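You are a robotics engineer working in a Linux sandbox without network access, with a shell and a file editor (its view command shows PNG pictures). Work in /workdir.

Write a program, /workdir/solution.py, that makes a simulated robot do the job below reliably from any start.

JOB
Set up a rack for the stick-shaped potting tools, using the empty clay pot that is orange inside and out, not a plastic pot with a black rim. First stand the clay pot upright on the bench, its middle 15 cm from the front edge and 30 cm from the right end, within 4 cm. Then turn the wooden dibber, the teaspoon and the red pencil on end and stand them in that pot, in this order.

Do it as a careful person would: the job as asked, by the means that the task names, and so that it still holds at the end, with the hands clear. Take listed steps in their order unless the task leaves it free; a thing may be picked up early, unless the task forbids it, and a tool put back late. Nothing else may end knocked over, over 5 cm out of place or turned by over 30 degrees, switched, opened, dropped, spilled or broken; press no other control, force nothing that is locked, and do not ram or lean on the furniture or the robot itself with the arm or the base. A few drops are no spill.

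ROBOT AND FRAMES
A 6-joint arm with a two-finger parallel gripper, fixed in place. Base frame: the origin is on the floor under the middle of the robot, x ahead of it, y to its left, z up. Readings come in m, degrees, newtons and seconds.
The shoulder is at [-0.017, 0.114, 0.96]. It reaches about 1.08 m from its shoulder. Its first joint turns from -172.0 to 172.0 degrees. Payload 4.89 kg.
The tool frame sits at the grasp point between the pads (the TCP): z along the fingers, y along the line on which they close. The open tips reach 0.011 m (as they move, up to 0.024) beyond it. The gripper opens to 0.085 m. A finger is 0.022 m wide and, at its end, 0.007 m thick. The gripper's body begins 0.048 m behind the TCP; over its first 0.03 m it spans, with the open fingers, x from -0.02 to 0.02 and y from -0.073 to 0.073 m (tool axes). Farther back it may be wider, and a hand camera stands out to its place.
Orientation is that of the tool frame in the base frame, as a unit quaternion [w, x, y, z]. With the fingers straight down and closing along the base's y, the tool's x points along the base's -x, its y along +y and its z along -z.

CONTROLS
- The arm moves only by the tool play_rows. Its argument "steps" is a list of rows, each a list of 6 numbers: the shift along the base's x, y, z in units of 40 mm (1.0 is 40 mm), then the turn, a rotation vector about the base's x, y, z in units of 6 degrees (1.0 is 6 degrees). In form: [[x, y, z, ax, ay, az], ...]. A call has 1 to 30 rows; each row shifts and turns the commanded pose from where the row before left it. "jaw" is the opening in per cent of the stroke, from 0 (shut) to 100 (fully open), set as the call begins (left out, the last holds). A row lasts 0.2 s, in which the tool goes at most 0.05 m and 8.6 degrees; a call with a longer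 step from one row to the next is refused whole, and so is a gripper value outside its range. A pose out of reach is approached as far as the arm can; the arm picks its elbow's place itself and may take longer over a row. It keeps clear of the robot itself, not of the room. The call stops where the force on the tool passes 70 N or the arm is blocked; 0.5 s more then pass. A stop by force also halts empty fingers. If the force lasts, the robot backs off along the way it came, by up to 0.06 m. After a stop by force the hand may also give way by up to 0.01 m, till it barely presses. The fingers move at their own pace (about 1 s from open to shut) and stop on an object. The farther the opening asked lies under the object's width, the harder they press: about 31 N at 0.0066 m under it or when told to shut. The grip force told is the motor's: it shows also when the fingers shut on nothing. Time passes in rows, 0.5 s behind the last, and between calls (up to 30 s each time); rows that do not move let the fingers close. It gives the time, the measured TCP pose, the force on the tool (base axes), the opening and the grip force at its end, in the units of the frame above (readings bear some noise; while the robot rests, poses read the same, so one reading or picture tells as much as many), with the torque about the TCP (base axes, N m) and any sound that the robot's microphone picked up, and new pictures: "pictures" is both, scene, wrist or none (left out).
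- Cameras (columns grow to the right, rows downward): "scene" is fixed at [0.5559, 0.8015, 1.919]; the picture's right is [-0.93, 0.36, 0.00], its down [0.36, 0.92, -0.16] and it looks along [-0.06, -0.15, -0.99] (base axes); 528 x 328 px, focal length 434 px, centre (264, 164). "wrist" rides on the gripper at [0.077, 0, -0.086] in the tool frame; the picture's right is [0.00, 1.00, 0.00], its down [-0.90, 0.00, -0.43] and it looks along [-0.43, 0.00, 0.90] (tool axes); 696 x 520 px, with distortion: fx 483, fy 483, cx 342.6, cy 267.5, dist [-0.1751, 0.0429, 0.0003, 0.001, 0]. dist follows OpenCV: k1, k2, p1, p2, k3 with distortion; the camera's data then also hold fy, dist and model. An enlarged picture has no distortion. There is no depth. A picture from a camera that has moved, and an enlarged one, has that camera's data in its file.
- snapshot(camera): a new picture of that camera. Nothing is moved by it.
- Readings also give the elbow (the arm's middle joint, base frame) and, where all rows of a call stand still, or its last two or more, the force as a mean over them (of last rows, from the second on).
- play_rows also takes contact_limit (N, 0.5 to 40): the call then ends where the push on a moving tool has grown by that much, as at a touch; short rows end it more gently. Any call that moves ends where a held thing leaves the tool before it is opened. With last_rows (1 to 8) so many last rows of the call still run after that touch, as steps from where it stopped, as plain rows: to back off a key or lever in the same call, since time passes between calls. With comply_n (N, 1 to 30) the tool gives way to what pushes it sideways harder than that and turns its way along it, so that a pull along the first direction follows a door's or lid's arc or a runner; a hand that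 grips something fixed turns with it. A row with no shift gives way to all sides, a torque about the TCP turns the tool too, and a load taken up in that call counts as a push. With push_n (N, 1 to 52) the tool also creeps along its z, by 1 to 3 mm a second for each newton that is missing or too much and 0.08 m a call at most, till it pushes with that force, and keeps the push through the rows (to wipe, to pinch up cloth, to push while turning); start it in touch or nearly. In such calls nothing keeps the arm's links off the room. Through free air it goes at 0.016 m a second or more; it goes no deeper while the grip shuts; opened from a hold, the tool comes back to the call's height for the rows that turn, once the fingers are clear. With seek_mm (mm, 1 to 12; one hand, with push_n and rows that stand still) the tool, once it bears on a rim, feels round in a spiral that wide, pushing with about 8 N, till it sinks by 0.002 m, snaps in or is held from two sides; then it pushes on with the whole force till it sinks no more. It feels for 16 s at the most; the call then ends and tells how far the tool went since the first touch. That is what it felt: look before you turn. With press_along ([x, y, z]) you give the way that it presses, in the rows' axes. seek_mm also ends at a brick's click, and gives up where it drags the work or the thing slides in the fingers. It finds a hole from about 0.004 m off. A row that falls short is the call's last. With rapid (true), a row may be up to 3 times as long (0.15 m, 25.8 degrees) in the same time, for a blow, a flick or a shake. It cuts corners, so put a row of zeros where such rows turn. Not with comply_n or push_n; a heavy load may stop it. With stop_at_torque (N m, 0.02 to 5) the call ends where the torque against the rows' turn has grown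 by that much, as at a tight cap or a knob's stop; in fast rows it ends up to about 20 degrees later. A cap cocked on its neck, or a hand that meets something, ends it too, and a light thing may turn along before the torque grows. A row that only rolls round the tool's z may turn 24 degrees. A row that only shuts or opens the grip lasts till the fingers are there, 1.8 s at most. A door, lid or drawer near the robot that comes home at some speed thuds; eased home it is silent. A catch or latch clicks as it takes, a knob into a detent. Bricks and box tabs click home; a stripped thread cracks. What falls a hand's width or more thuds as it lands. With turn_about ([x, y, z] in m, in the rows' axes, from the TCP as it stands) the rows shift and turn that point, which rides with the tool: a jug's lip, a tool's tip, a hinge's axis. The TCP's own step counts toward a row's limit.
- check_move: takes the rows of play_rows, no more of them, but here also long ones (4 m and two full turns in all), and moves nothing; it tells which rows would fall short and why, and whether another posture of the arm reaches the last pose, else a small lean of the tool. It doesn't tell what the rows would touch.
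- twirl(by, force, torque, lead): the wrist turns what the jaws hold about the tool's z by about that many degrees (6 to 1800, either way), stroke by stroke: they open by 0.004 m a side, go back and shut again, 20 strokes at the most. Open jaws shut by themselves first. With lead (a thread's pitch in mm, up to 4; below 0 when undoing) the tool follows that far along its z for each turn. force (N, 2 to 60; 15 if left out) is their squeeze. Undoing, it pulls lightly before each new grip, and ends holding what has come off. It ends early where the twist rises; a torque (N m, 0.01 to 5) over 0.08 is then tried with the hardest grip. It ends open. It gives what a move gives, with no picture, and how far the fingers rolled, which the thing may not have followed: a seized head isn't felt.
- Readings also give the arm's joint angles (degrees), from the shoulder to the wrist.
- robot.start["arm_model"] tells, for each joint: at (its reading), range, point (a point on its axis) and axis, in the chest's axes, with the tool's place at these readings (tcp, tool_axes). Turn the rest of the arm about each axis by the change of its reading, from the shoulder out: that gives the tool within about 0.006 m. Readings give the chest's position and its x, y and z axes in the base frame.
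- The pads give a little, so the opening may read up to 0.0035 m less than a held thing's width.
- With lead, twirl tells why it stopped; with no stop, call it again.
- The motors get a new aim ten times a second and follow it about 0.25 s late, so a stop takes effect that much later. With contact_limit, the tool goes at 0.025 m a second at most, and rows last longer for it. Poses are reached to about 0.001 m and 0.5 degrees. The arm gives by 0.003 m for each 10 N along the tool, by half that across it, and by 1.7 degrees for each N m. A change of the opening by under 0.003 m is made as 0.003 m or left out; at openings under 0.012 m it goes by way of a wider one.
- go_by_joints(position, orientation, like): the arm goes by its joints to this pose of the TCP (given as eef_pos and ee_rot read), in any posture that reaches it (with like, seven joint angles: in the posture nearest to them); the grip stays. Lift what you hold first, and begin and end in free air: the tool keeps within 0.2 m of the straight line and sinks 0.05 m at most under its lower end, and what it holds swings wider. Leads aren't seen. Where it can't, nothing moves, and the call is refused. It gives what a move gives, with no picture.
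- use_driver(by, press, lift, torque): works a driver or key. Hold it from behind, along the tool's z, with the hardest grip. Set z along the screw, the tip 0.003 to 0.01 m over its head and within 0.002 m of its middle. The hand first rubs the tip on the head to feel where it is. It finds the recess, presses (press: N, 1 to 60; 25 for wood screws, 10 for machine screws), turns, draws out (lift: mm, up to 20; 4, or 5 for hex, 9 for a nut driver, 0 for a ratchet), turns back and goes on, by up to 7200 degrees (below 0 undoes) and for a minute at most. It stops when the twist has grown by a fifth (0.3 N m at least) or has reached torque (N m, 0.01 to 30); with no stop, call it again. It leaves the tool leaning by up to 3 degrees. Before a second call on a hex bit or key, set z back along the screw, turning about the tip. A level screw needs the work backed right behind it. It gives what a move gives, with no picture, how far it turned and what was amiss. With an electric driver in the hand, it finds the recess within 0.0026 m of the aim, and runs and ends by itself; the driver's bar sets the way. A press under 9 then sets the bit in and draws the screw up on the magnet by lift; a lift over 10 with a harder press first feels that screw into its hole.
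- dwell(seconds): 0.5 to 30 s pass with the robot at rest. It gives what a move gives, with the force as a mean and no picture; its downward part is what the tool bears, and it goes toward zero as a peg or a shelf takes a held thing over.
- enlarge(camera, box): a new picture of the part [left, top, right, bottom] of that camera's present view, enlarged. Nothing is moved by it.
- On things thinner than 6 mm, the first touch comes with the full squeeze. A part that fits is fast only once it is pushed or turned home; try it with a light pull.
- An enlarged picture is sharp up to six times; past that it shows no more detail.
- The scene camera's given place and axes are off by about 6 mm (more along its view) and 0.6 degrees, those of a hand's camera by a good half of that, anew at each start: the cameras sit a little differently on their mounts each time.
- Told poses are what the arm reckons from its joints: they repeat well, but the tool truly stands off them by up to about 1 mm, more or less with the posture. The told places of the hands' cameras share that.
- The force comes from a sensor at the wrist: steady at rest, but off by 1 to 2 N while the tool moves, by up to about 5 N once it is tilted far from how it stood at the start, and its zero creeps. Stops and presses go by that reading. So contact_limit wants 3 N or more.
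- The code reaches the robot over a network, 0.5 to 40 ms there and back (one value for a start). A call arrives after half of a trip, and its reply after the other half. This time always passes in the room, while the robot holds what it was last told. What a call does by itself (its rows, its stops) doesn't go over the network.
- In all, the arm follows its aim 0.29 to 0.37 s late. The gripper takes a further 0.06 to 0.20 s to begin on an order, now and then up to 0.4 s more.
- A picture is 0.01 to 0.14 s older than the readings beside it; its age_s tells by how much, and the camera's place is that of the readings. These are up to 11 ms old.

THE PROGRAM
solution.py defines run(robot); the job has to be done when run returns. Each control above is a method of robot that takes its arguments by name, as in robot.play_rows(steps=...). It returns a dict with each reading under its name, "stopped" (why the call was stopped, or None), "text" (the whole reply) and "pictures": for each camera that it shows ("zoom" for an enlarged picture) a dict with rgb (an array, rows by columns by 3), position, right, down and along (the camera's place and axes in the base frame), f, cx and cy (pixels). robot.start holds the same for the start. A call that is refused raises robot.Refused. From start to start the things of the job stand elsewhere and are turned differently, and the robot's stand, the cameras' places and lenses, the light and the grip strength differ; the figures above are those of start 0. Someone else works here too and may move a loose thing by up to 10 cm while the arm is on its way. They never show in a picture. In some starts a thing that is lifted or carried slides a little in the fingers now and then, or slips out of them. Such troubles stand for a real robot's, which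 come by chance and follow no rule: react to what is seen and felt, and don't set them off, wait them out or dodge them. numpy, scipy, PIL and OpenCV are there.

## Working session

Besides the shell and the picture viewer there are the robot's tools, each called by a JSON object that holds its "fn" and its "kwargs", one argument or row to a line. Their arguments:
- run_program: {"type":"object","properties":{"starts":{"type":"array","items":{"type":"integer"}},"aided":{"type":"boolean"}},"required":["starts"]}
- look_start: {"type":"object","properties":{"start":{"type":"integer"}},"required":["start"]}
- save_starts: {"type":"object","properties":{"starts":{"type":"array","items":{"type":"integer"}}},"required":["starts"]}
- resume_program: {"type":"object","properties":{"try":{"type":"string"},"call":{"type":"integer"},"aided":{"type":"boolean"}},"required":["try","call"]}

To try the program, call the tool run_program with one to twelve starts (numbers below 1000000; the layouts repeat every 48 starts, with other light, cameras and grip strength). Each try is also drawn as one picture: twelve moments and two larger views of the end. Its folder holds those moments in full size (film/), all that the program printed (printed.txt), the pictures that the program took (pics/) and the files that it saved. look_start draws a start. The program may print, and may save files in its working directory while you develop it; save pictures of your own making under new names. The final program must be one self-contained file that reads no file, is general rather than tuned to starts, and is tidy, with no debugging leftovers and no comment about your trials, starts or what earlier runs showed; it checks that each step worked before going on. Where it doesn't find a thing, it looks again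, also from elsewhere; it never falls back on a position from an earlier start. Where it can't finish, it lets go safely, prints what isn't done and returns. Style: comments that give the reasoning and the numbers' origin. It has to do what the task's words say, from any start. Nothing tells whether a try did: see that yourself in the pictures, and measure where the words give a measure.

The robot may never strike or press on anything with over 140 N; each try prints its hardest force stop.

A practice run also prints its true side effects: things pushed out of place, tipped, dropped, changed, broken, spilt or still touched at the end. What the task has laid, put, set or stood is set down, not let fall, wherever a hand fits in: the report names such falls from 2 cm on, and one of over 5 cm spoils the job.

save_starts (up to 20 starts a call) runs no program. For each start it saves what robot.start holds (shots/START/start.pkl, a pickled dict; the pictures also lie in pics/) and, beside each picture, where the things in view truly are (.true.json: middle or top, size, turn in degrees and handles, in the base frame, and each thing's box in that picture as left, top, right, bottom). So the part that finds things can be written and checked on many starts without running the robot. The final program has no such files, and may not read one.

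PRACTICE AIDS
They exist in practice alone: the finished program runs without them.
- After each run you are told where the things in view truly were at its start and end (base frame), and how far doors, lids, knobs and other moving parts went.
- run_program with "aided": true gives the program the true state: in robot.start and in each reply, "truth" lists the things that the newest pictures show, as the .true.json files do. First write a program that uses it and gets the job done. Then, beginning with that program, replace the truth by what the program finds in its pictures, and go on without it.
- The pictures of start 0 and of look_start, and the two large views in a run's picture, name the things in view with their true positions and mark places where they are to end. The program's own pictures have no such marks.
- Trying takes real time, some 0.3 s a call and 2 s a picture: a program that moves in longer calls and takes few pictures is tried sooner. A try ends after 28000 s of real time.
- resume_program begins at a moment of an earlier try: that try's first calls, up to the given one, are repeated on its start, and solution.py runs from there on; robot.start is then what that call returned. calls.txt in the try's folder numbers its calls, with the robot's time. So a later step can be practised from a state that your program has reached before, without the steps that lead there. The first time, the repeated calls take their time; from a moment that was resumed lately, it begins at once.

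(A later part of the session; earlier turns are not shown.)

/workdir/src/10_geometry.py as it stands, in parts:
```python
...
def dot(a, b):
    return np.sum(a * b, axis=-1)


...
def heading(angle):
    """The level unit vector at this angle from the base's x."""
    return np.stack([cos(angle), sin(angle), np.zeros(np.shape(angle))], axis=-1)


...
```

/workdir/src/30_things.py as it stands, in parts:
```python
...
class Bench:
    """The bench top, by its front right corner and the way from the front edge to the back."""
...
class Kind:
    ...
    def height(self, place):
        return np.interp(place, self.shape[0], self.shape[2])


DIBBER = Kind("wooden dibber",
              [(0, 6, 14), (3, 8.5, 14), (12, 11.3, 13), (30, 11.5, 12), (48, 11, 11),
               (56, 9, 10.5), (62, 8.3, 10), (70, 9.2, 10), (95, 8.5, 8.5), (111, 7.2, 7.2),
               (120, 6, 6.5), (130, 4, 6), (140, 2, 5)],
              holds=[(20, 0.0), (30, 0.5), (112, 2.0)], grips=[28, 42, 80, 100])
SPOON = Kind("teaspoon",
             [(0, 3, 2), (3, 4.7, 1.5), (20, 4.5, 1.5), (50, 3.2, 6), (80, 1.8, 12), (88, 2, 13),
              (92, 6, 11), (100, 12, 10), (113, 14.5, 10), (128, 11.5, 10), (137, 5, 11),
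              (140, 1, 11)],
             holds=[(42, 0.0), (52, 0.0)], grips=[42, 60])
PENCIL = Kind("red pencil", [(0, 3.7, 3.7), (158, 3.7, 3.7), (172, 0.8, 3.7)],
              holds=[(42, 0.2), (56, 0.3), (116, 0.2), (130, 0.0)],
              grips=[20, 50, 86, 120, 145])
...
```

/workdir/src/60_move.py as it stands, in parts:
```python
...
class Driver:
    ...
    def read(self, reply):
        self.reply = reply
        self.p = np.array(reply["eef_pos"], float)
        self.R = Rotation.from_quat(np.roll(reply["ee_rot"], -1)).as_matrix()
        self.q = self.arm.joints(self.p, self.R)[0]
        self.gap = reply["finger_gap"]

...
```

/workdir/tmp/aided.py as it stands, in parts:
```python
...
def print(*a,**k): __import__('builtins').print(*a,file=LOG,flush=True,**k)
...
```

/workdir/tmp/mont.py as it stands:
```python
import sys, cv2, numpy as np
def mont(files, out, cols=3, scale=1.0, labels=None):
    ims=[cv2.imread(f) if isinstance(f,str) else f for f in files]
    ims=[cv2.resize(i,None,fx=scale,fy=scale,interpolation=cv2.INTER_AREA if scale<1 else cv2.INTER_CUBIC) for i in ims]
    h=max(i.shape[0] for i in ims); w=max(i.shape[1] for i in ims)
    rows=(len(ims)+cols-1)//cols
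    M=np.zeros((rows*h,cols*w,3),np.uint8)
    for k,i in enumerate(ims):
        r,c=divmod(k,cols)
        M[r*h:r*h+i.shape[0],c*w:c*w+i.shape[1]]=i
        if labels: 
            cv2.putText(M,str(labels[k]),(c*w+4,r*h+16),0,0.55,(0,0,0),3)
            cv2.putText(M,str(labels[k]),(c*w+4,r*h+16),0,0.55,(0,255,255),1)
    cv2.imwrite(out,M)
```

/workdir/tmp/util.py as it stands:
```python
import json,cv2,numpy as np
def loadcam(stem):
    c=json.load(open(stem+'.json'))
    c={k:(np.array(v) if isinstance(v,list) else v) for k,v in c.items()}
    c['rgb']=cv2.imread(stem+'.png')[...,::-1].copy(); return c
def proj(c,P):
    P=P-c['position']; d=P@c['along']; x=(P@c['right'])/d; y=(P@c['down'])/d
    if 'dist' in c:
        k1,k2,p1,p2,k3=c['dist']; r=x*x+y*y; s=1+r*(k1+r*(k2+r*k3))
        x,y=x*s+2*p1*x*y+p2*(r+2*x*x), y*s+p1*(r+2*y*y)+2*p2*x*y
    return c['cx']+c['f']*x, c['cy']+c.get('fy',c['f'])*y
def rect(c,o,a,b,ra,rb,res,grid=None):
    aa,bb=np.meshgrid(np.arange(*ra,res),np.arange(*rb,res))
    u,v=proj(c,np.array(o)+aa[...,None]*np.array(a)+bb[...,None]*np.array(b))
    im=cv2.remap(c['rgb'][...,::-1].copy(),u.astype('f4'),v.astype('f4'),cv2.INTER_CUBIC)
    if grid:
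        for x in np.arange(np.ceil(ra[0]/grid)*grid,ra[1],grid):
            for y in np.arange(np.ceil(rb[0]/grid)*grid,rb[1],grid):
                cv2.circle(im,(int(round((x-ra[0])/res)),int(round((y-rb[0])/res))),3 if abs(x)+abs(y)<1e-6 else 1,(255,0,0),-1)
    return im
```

View /workdir/tmp/a.png

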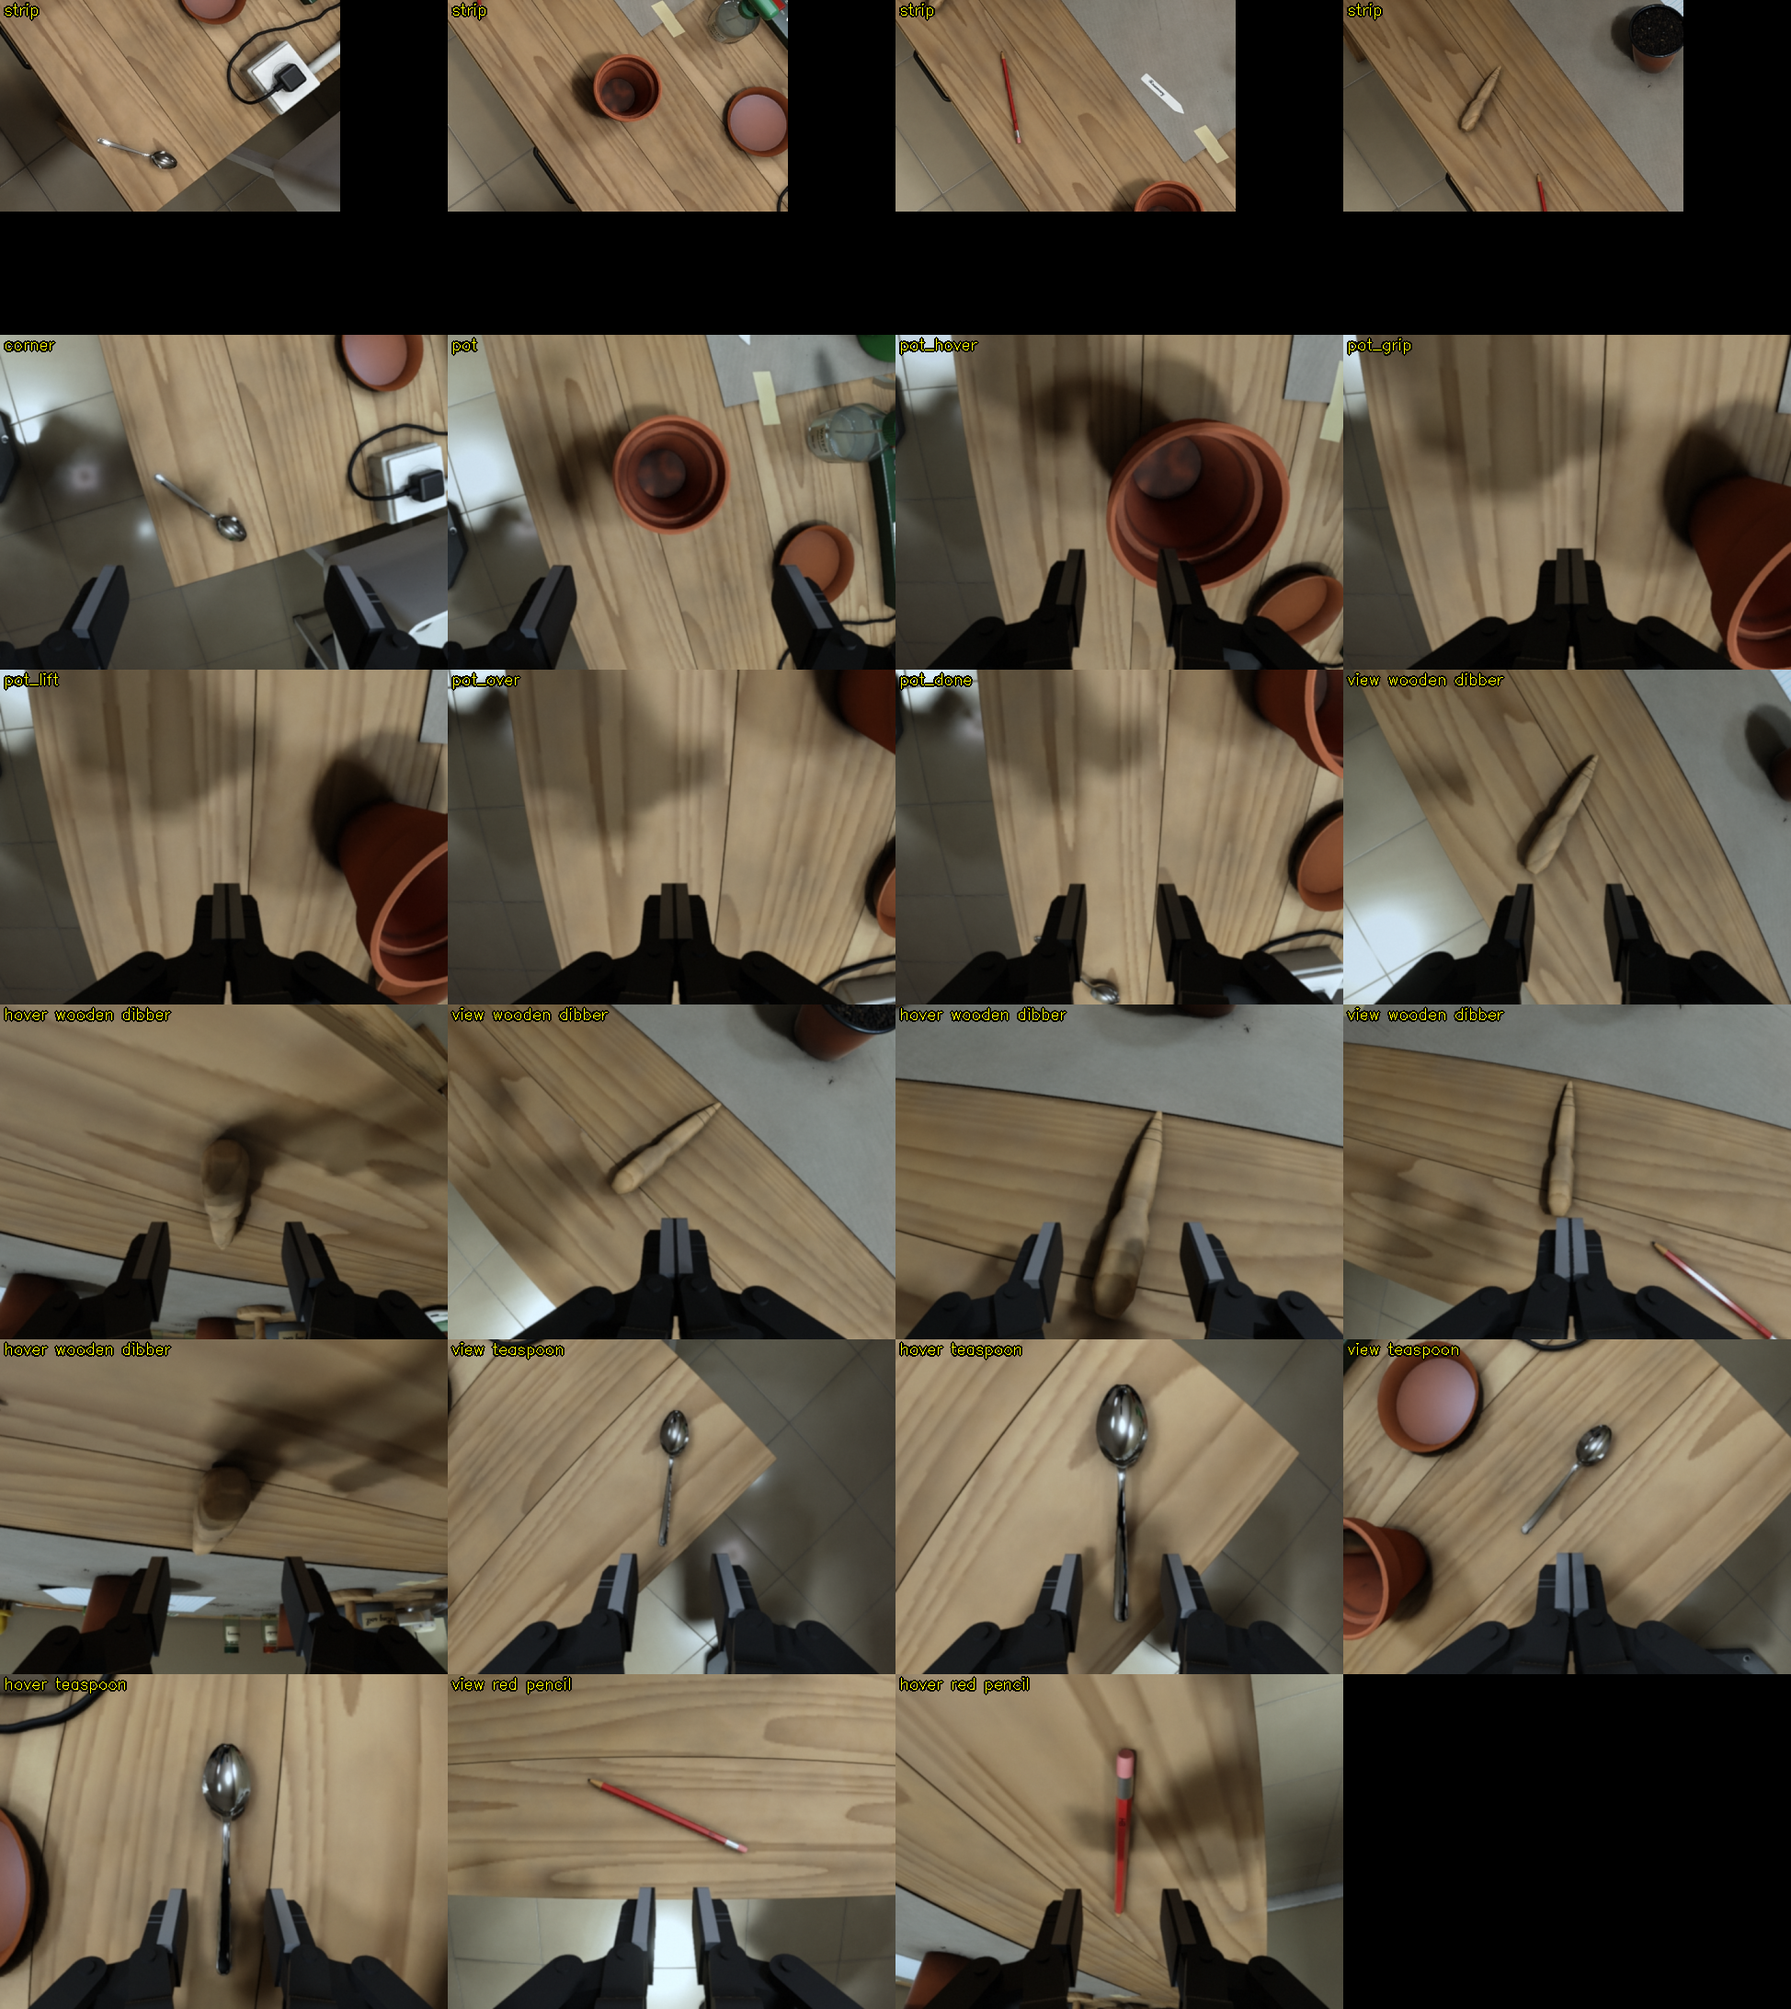

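```bash
cd /workdir && cat > tmp/lib.py <<'E'
import sys,glob,pickle,json,os,time
sys.path.insert(0,'/workdir/tmp')
from mont import mont
src=''.join(open(f).read() for f in sorted(glob.glob('/workdir/src/[1-6]*.py')))
exec(compile(src,'src','exec'),globals())
def shot(n):
    s=pickle.load(open(f'/workdir/shots/{n}/start.pkl','rb'))
    T=json.load(open(f'/workdir/shots/{n}/pics/000_scene.true.json'))
    if isinstance(T,dict): T=T.get('things',T)
    return s,{t['name']:t for t in T}
def true_bench(T):
    back=heading(45.); return Bench(np.array(T['potting bench']['top'])+0.9*heading(-45.)-0.13*back,back)
E
cat > tmp/t3.py <<'E'
from lib import *
from util import rect
ims=[]
for n in range(32):
    s,T=shot(n); b=true_bench(T); c=s['pictures']['scene']
    im=rect(c,[0,0,0.8],heading(-45.),-heading(45.),(-1.0,0.8),(-1.35,-0.35),0.004)
    ims.append(im)
mont(ims,'tmp/a.png',4,1.0,list(range(32)))
s,T=shot(0); print(s.keys()); print({k:v for k,v in s['pictures']['wrist'].items() if k!='rgb'})
print([np.round([dot(true_bench(shot(n)[1]).corner,heading(-45.)),dot(true_bench(shot(n)[1]).corner,heading(45.))],2).tolist() for n in range(32)])
E
cd tmp && cd .. && PYTHONPATH=tmp python3 tmp/t3.py
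```

```text
Traceback (most recent call last):
  File "/workdir/tmp/t3.py", line 1, in <module>
    from lib import *
  File "/workdir/tmp/lib.py", line 3, in <module>
    from mont import mont
  File "/workdir/tmp/mont.py", line 1, in <module>
    import sys, cv2, numpy as np
ModuleNotFoundError: No module named 'cv2'
```

View /workdir/tmp/a.png

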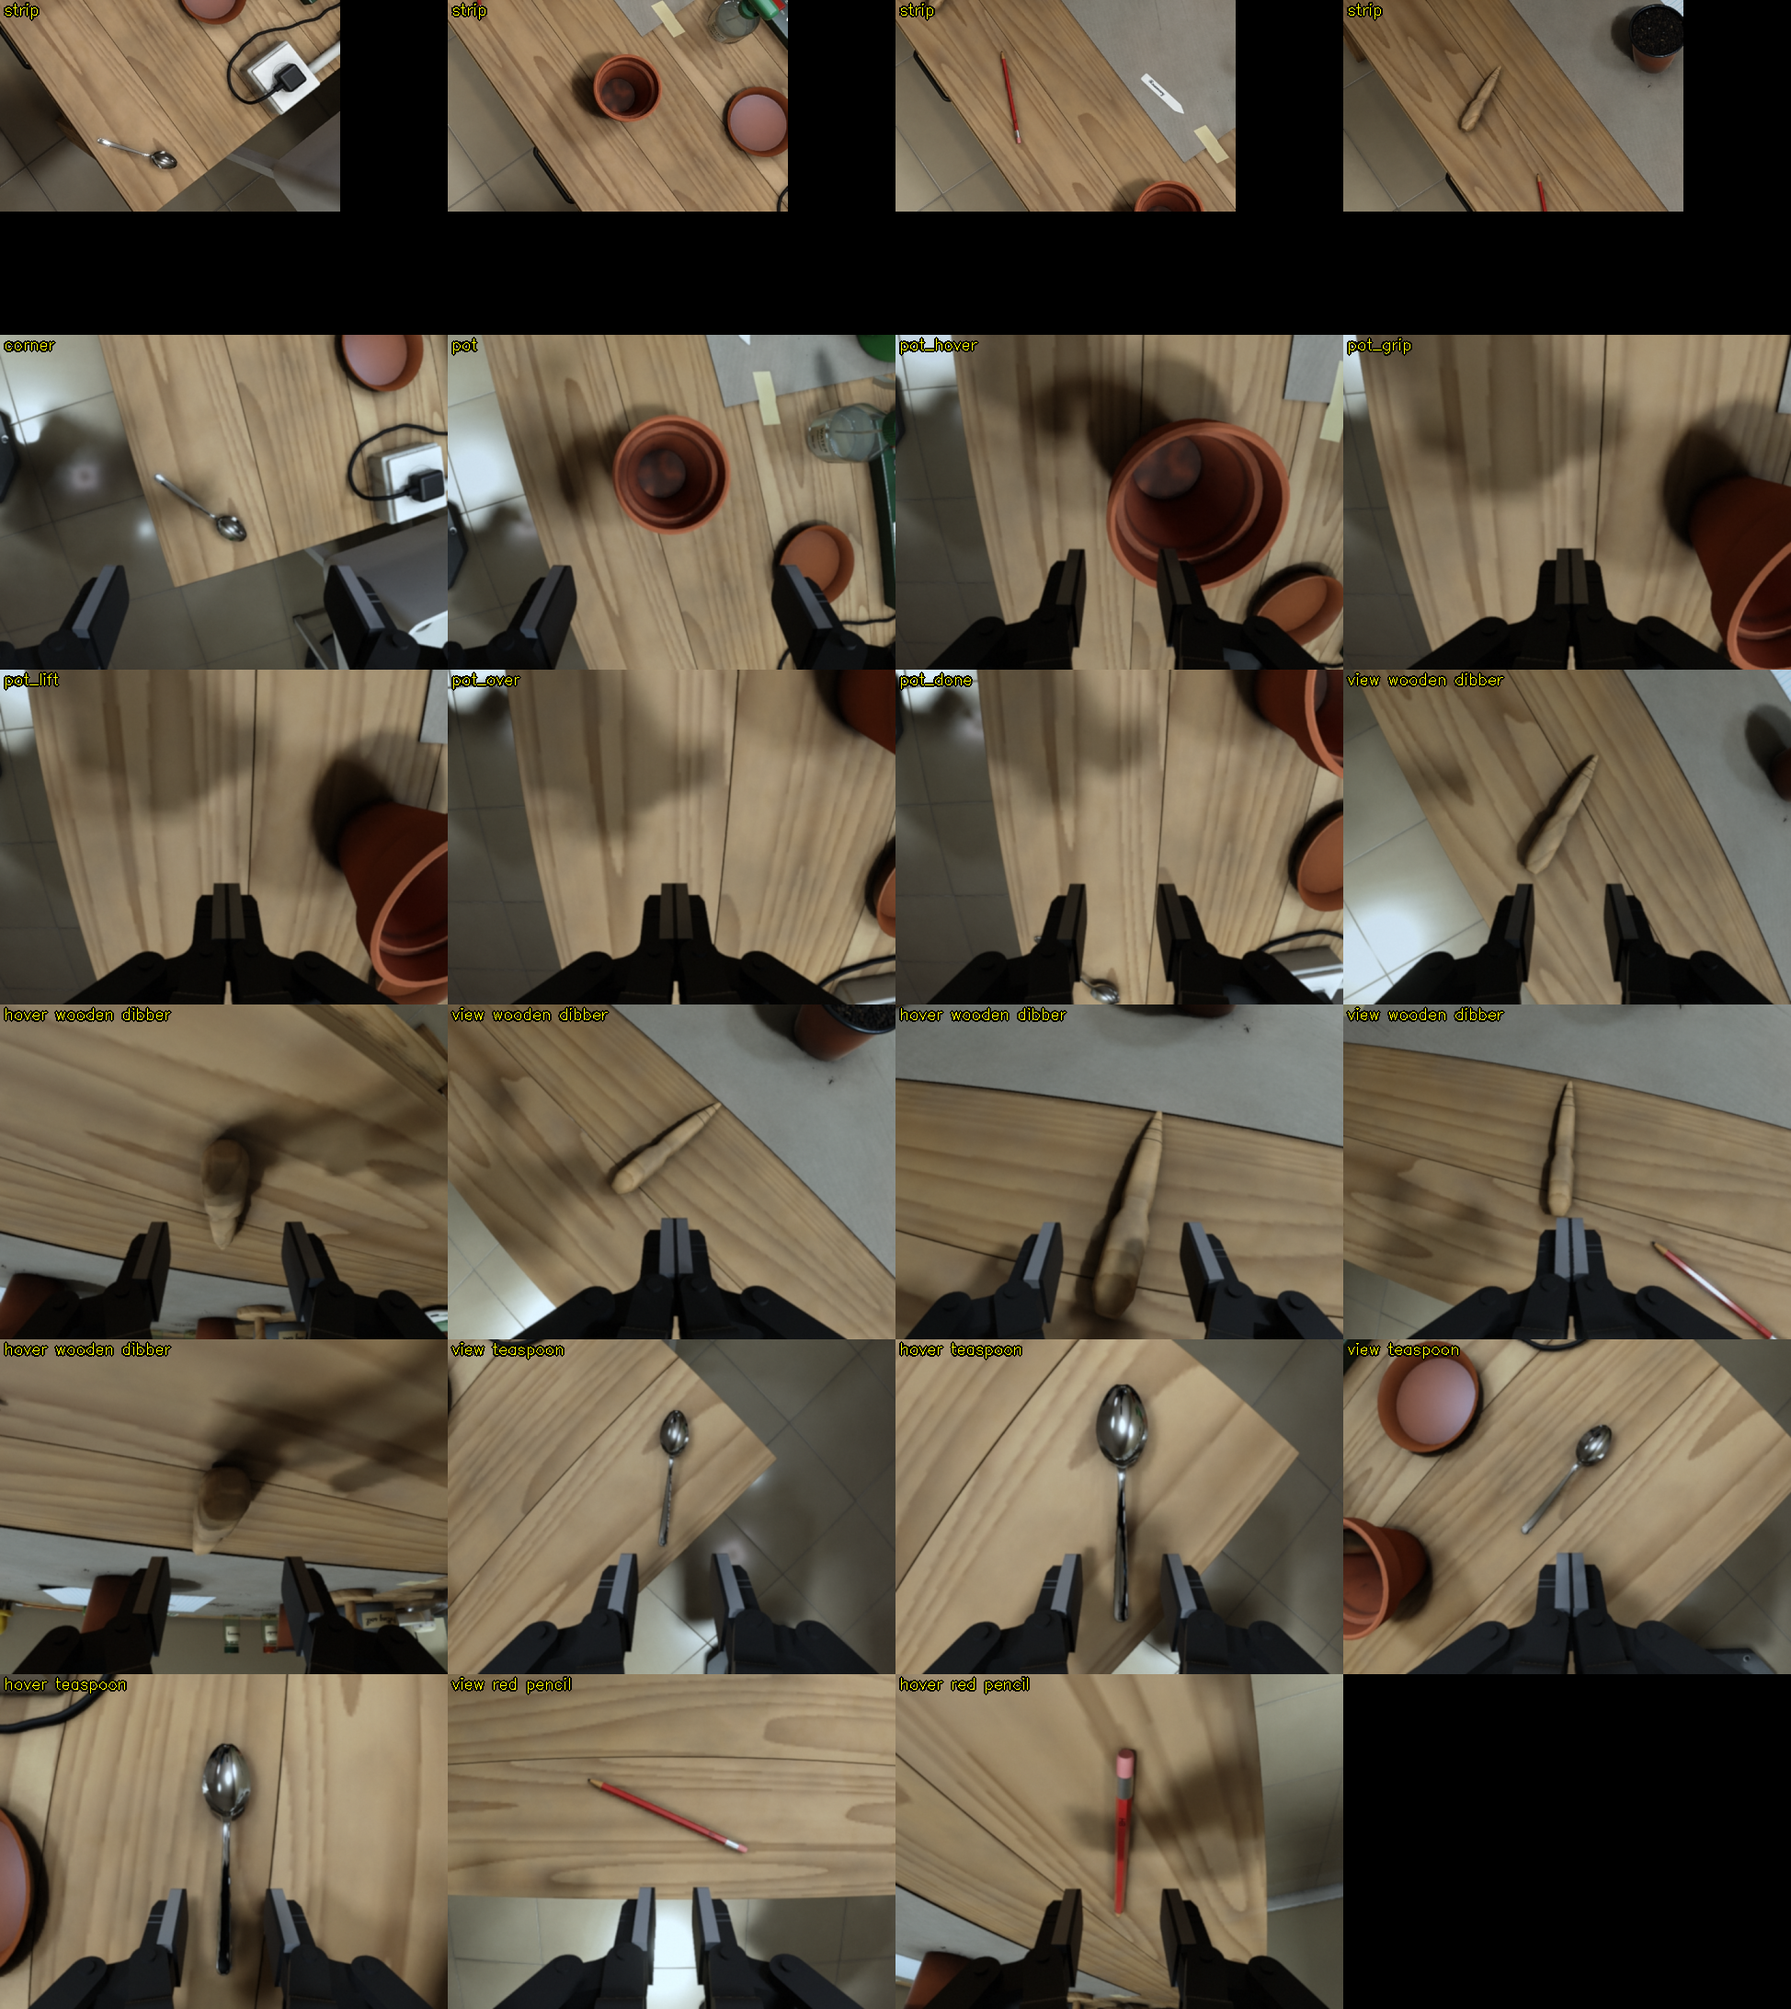

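```bash
cd /workdir && python3 tmp/t3.py
```

```text
dict_keys(['stopped', 'text', 't', 'eef_pos', 'ee_rot', 'force', 'torque', 'finger_gap', 'grasp_force', 'joint angles', 'elbow', 'chest position', 'chest axes', 'pictures', 'arm_model'])
{'position': array([0.3749, 0.4279, 1.2103]), 'right': array([-7.e-04,  1.e+00, -9.e-04]), 'down': array([0.902 , 0.0011, 0.4317]), 'along': array([ 4.317e-01, -6.000e-04, -9.020e-01]), 'f': 483.0, 'cx': 342.6, 'cy': 267.5, 'fy': 483.0, 'dist': array([-0.1751,  0.0429,  0.0003,  0.001 ,  0.    ]), 'model': 'radial', 'age_s': 0.024}
[[0.45, 0.78], [0.5, 0.73], [0.4, 0.78], [0.4, 0.68], [0.5, 0.73], [0.4, 0.68], [0.45, 0.73], [0.5, 0.68], [0.4, 0.68], [0.45, 0.68], [0.4, 0.73], [0.45, 0.73], [0.45, 0.73], [0.45, 0.73], [0.45, 0.73], [0.45, 0.68], [0.45, 0.78], [0.4, 0.73], [0.5, 0.73], [0.4, 0.78], [0.45, 0.78], [0.4, 0.68], [0.45, 0.73], [0.4, 0.78], [0.45, 0.78], [0.45, 0.73], [0.4, 0.68], [0.45, 0.68], [0.4, 0.73], [0.4, 0.68], [0.45, 0.68], [0.45, 0.73]]
```

View /workdir/tmp/a.png

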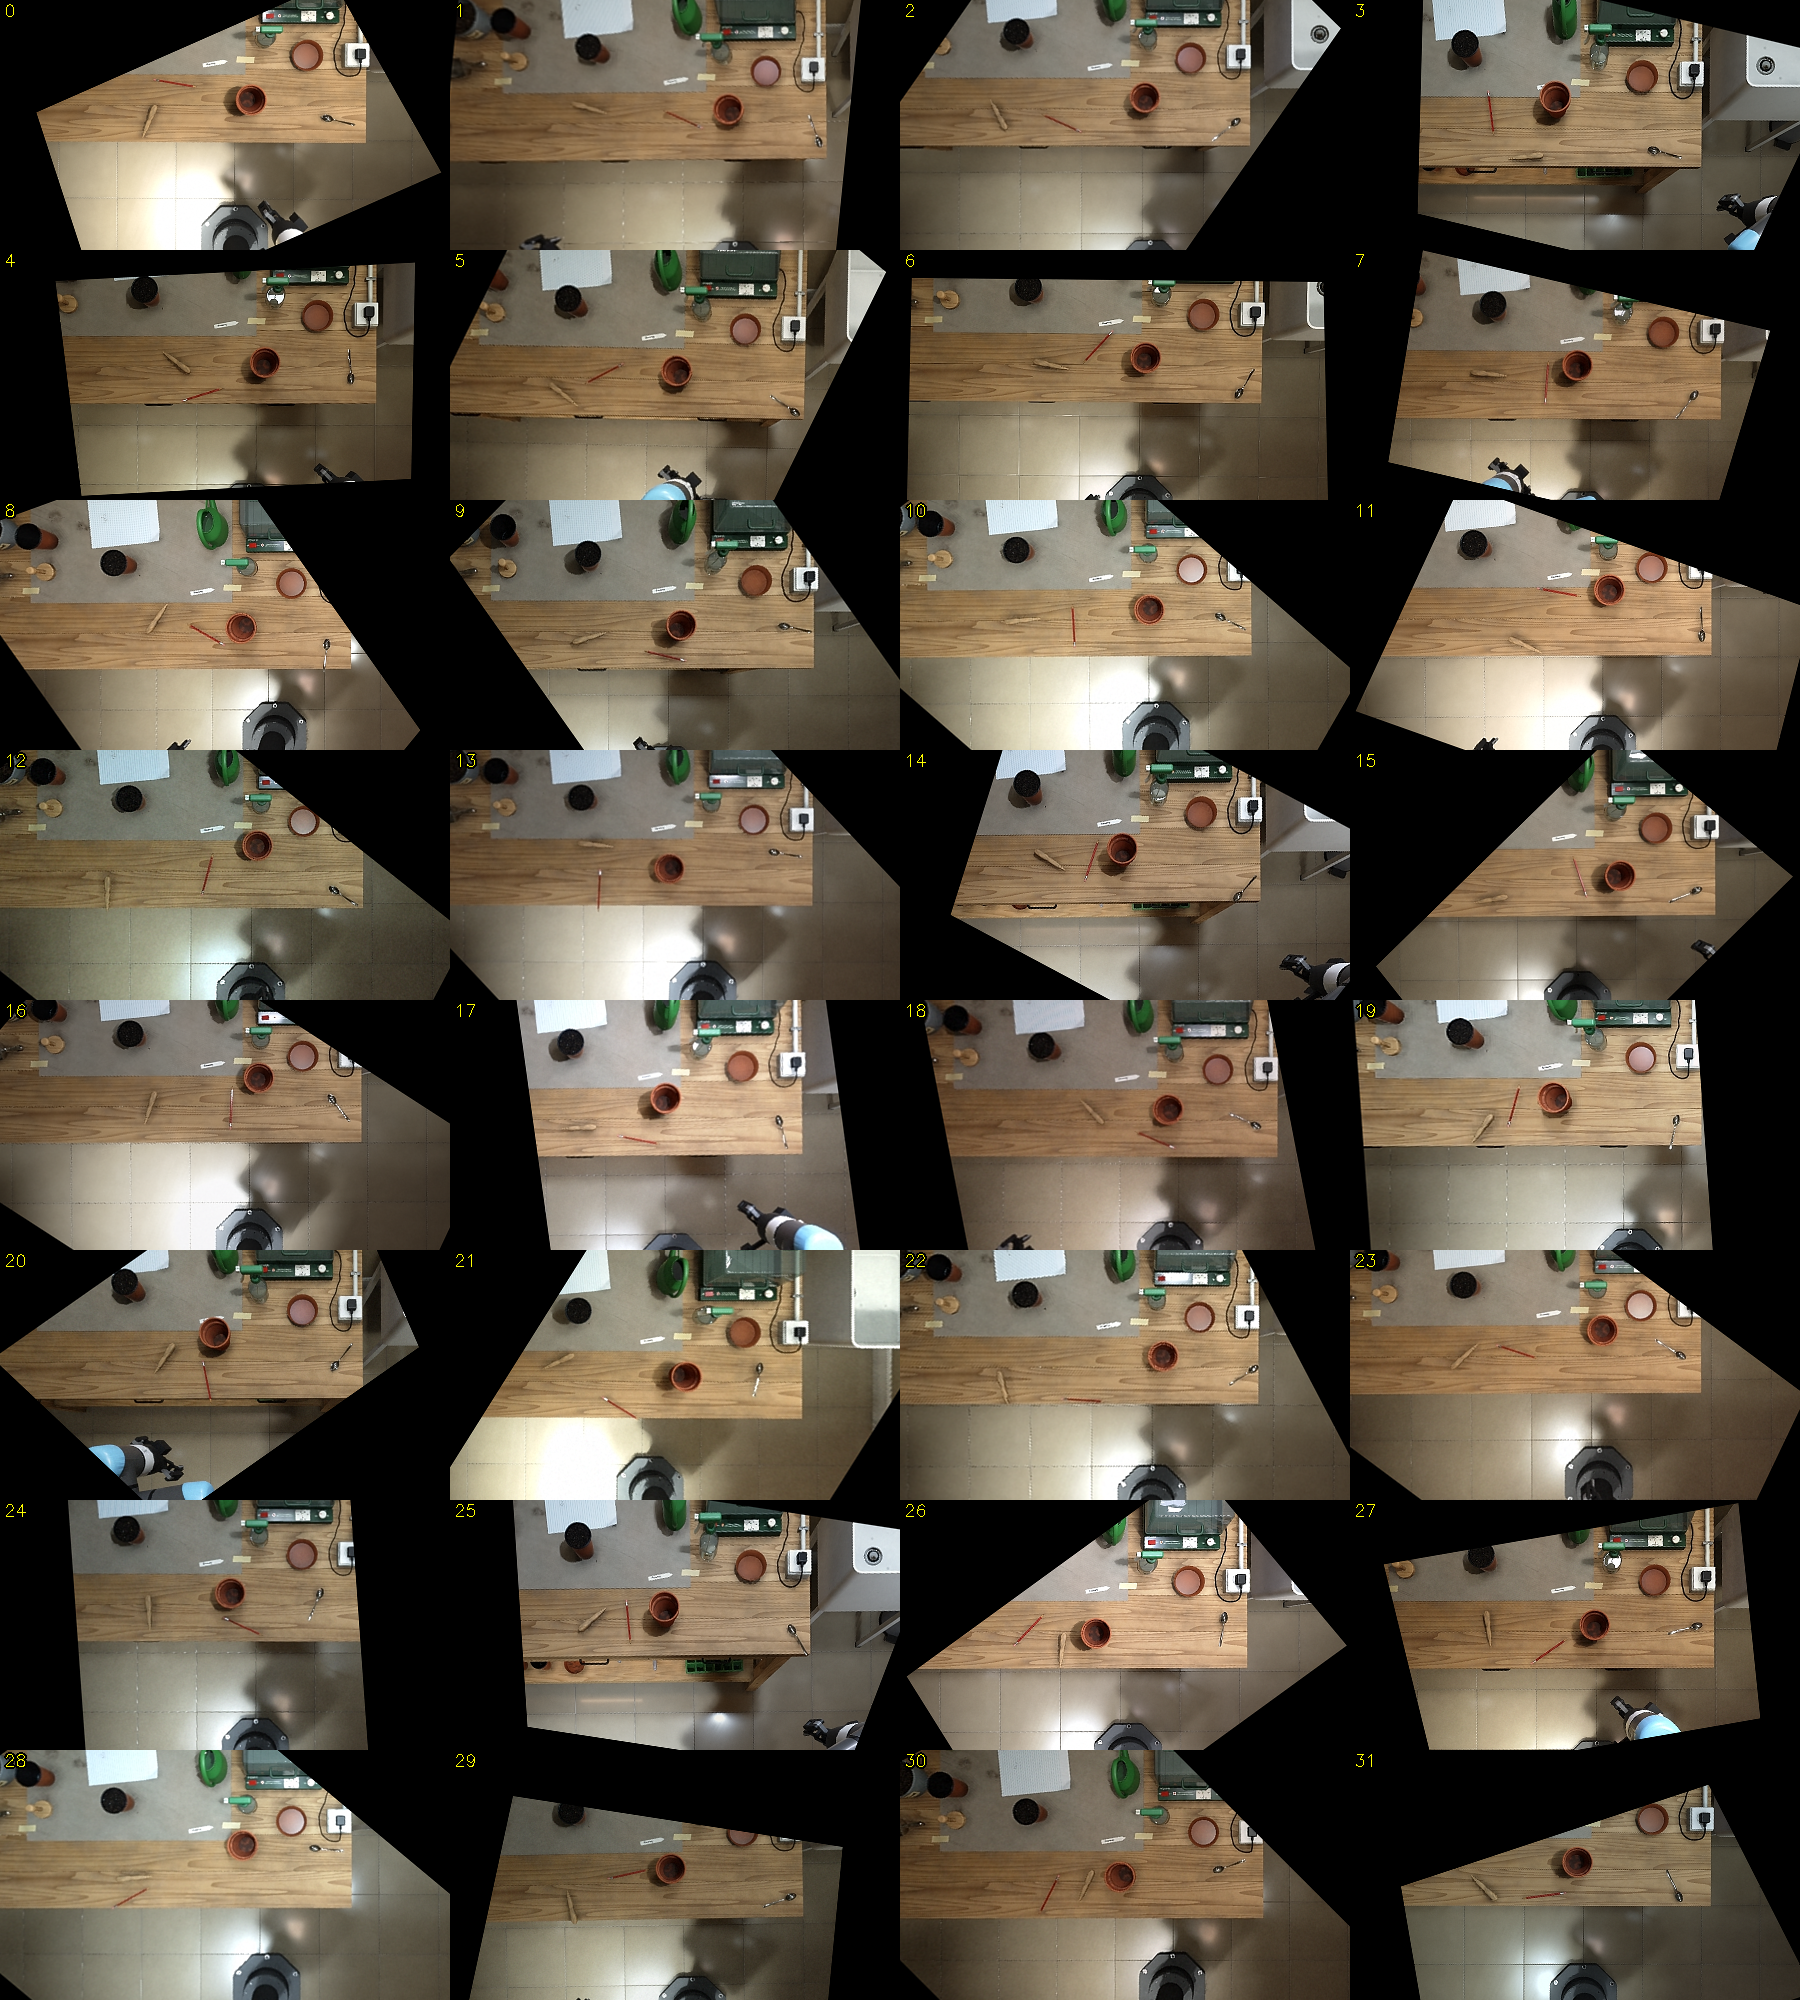

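```bash
cd /workdir && cat >> tmp/lib.py <<'E'
NAMES={DIBBER:'wooden dibber',SPOON:'teaspoon',PENCIL:'pencil'}
def logs(pattern='runs/00[678]*'):
    for f in sorted(glob.glob('/workdir/'+pattern+'/log.pkl')):
        for i,l in enumerate(pickle.load(open(f,'rb'))):
            l['id']=f.split('/')[-2].replace('_start','/')+':'+str(i); yield l
E
cat > tmp/t4.py <<'E'
from lib import *
from util import rect
k=[DIBBER,SPOON,PENCIL][int(sys.argv[1])]
ims=[];lab=[]
for l in logs():
    if l['tag'] in('view '+k.name,'view2 '+k.name):
        t=l['truth'][NAMES[k]]; c=np.array(t['centre'])
        if c[2]>0.83: continue
        im=rect(l['pic'],[c[0],c[1],0.8+k.height(0.06)],heading(t['yaw']),-heading(t['yaw']+90),(-0.11,0.11),(-0.04,0.04),0.0007)
        ims.append(im); lab.append(l['id'])
print(len(ims)); mont(ims[:72],'tmp/a.png',6,1.0,lab)
E
python3 tmp/t4.py 0
```

```text
36
```

View /workdir/tmp/a.png

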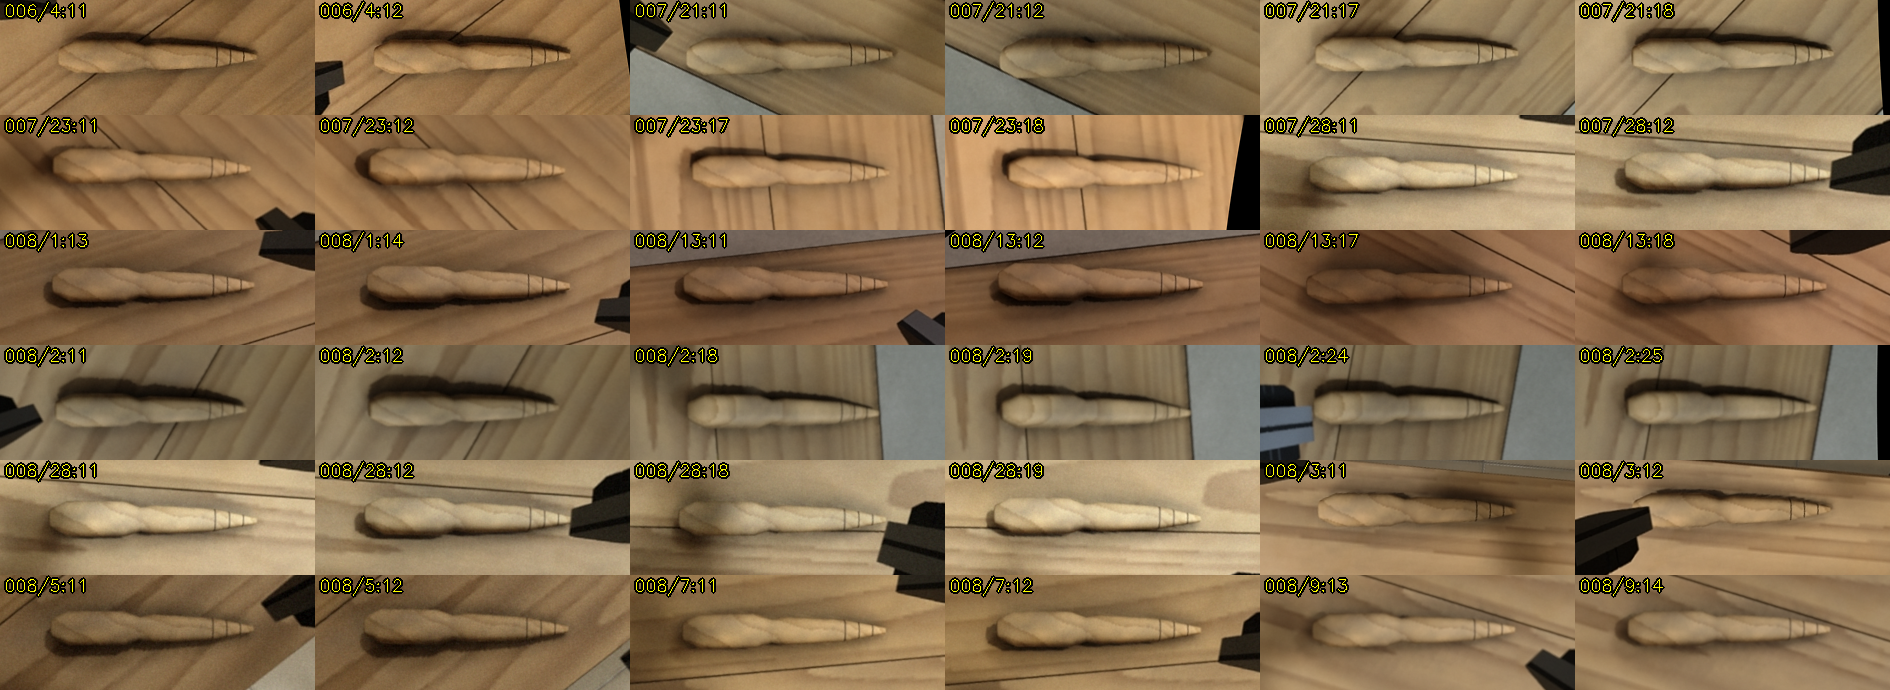

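```bash
cd /workdir && cat > tmp/t4.py <<'E'
from lib import *
from util import rect
ims=[];lab=[]
for k in (SPOON,PENCIL):
  for l in logs():
    if l['tag'] in('view '+k.name,):
        t=l['truth'][NAMES[k]]; c=np.array(t['centre'])
        if c[2]>0.83: continue
        im=rect(l['pic'],[c[0],c[1],0.8+k.height(0.06)],heading(t['yaw']),-heading(t['yaw']+90),(-0.11,0.11),(-0.03,0.03),0.0007)
        ims.append(im); lab.append(l['id'])
print(len(ims)); mont(ims[:72],'tmp/a.png',6,1.0,lab)
ims=[];lab=[]
for l in logs():
    if l['tag'].startswith('inpot'):
        c=np.array(l['truth']['clay pot']['centre'])
        ims.append(rect(l['pic'],[c[0],c[1],0.9],heading(-45.),-heading(45.),(-0.1,0.1),(-0.1,0.1),0.0009)); lab.append(l['id'])
print(len(ims)); mont(ims[:72],'tmp/b.png',8,1.0,lab)
E
python3 tmp/t4.py 0
```

```text
41
30
```

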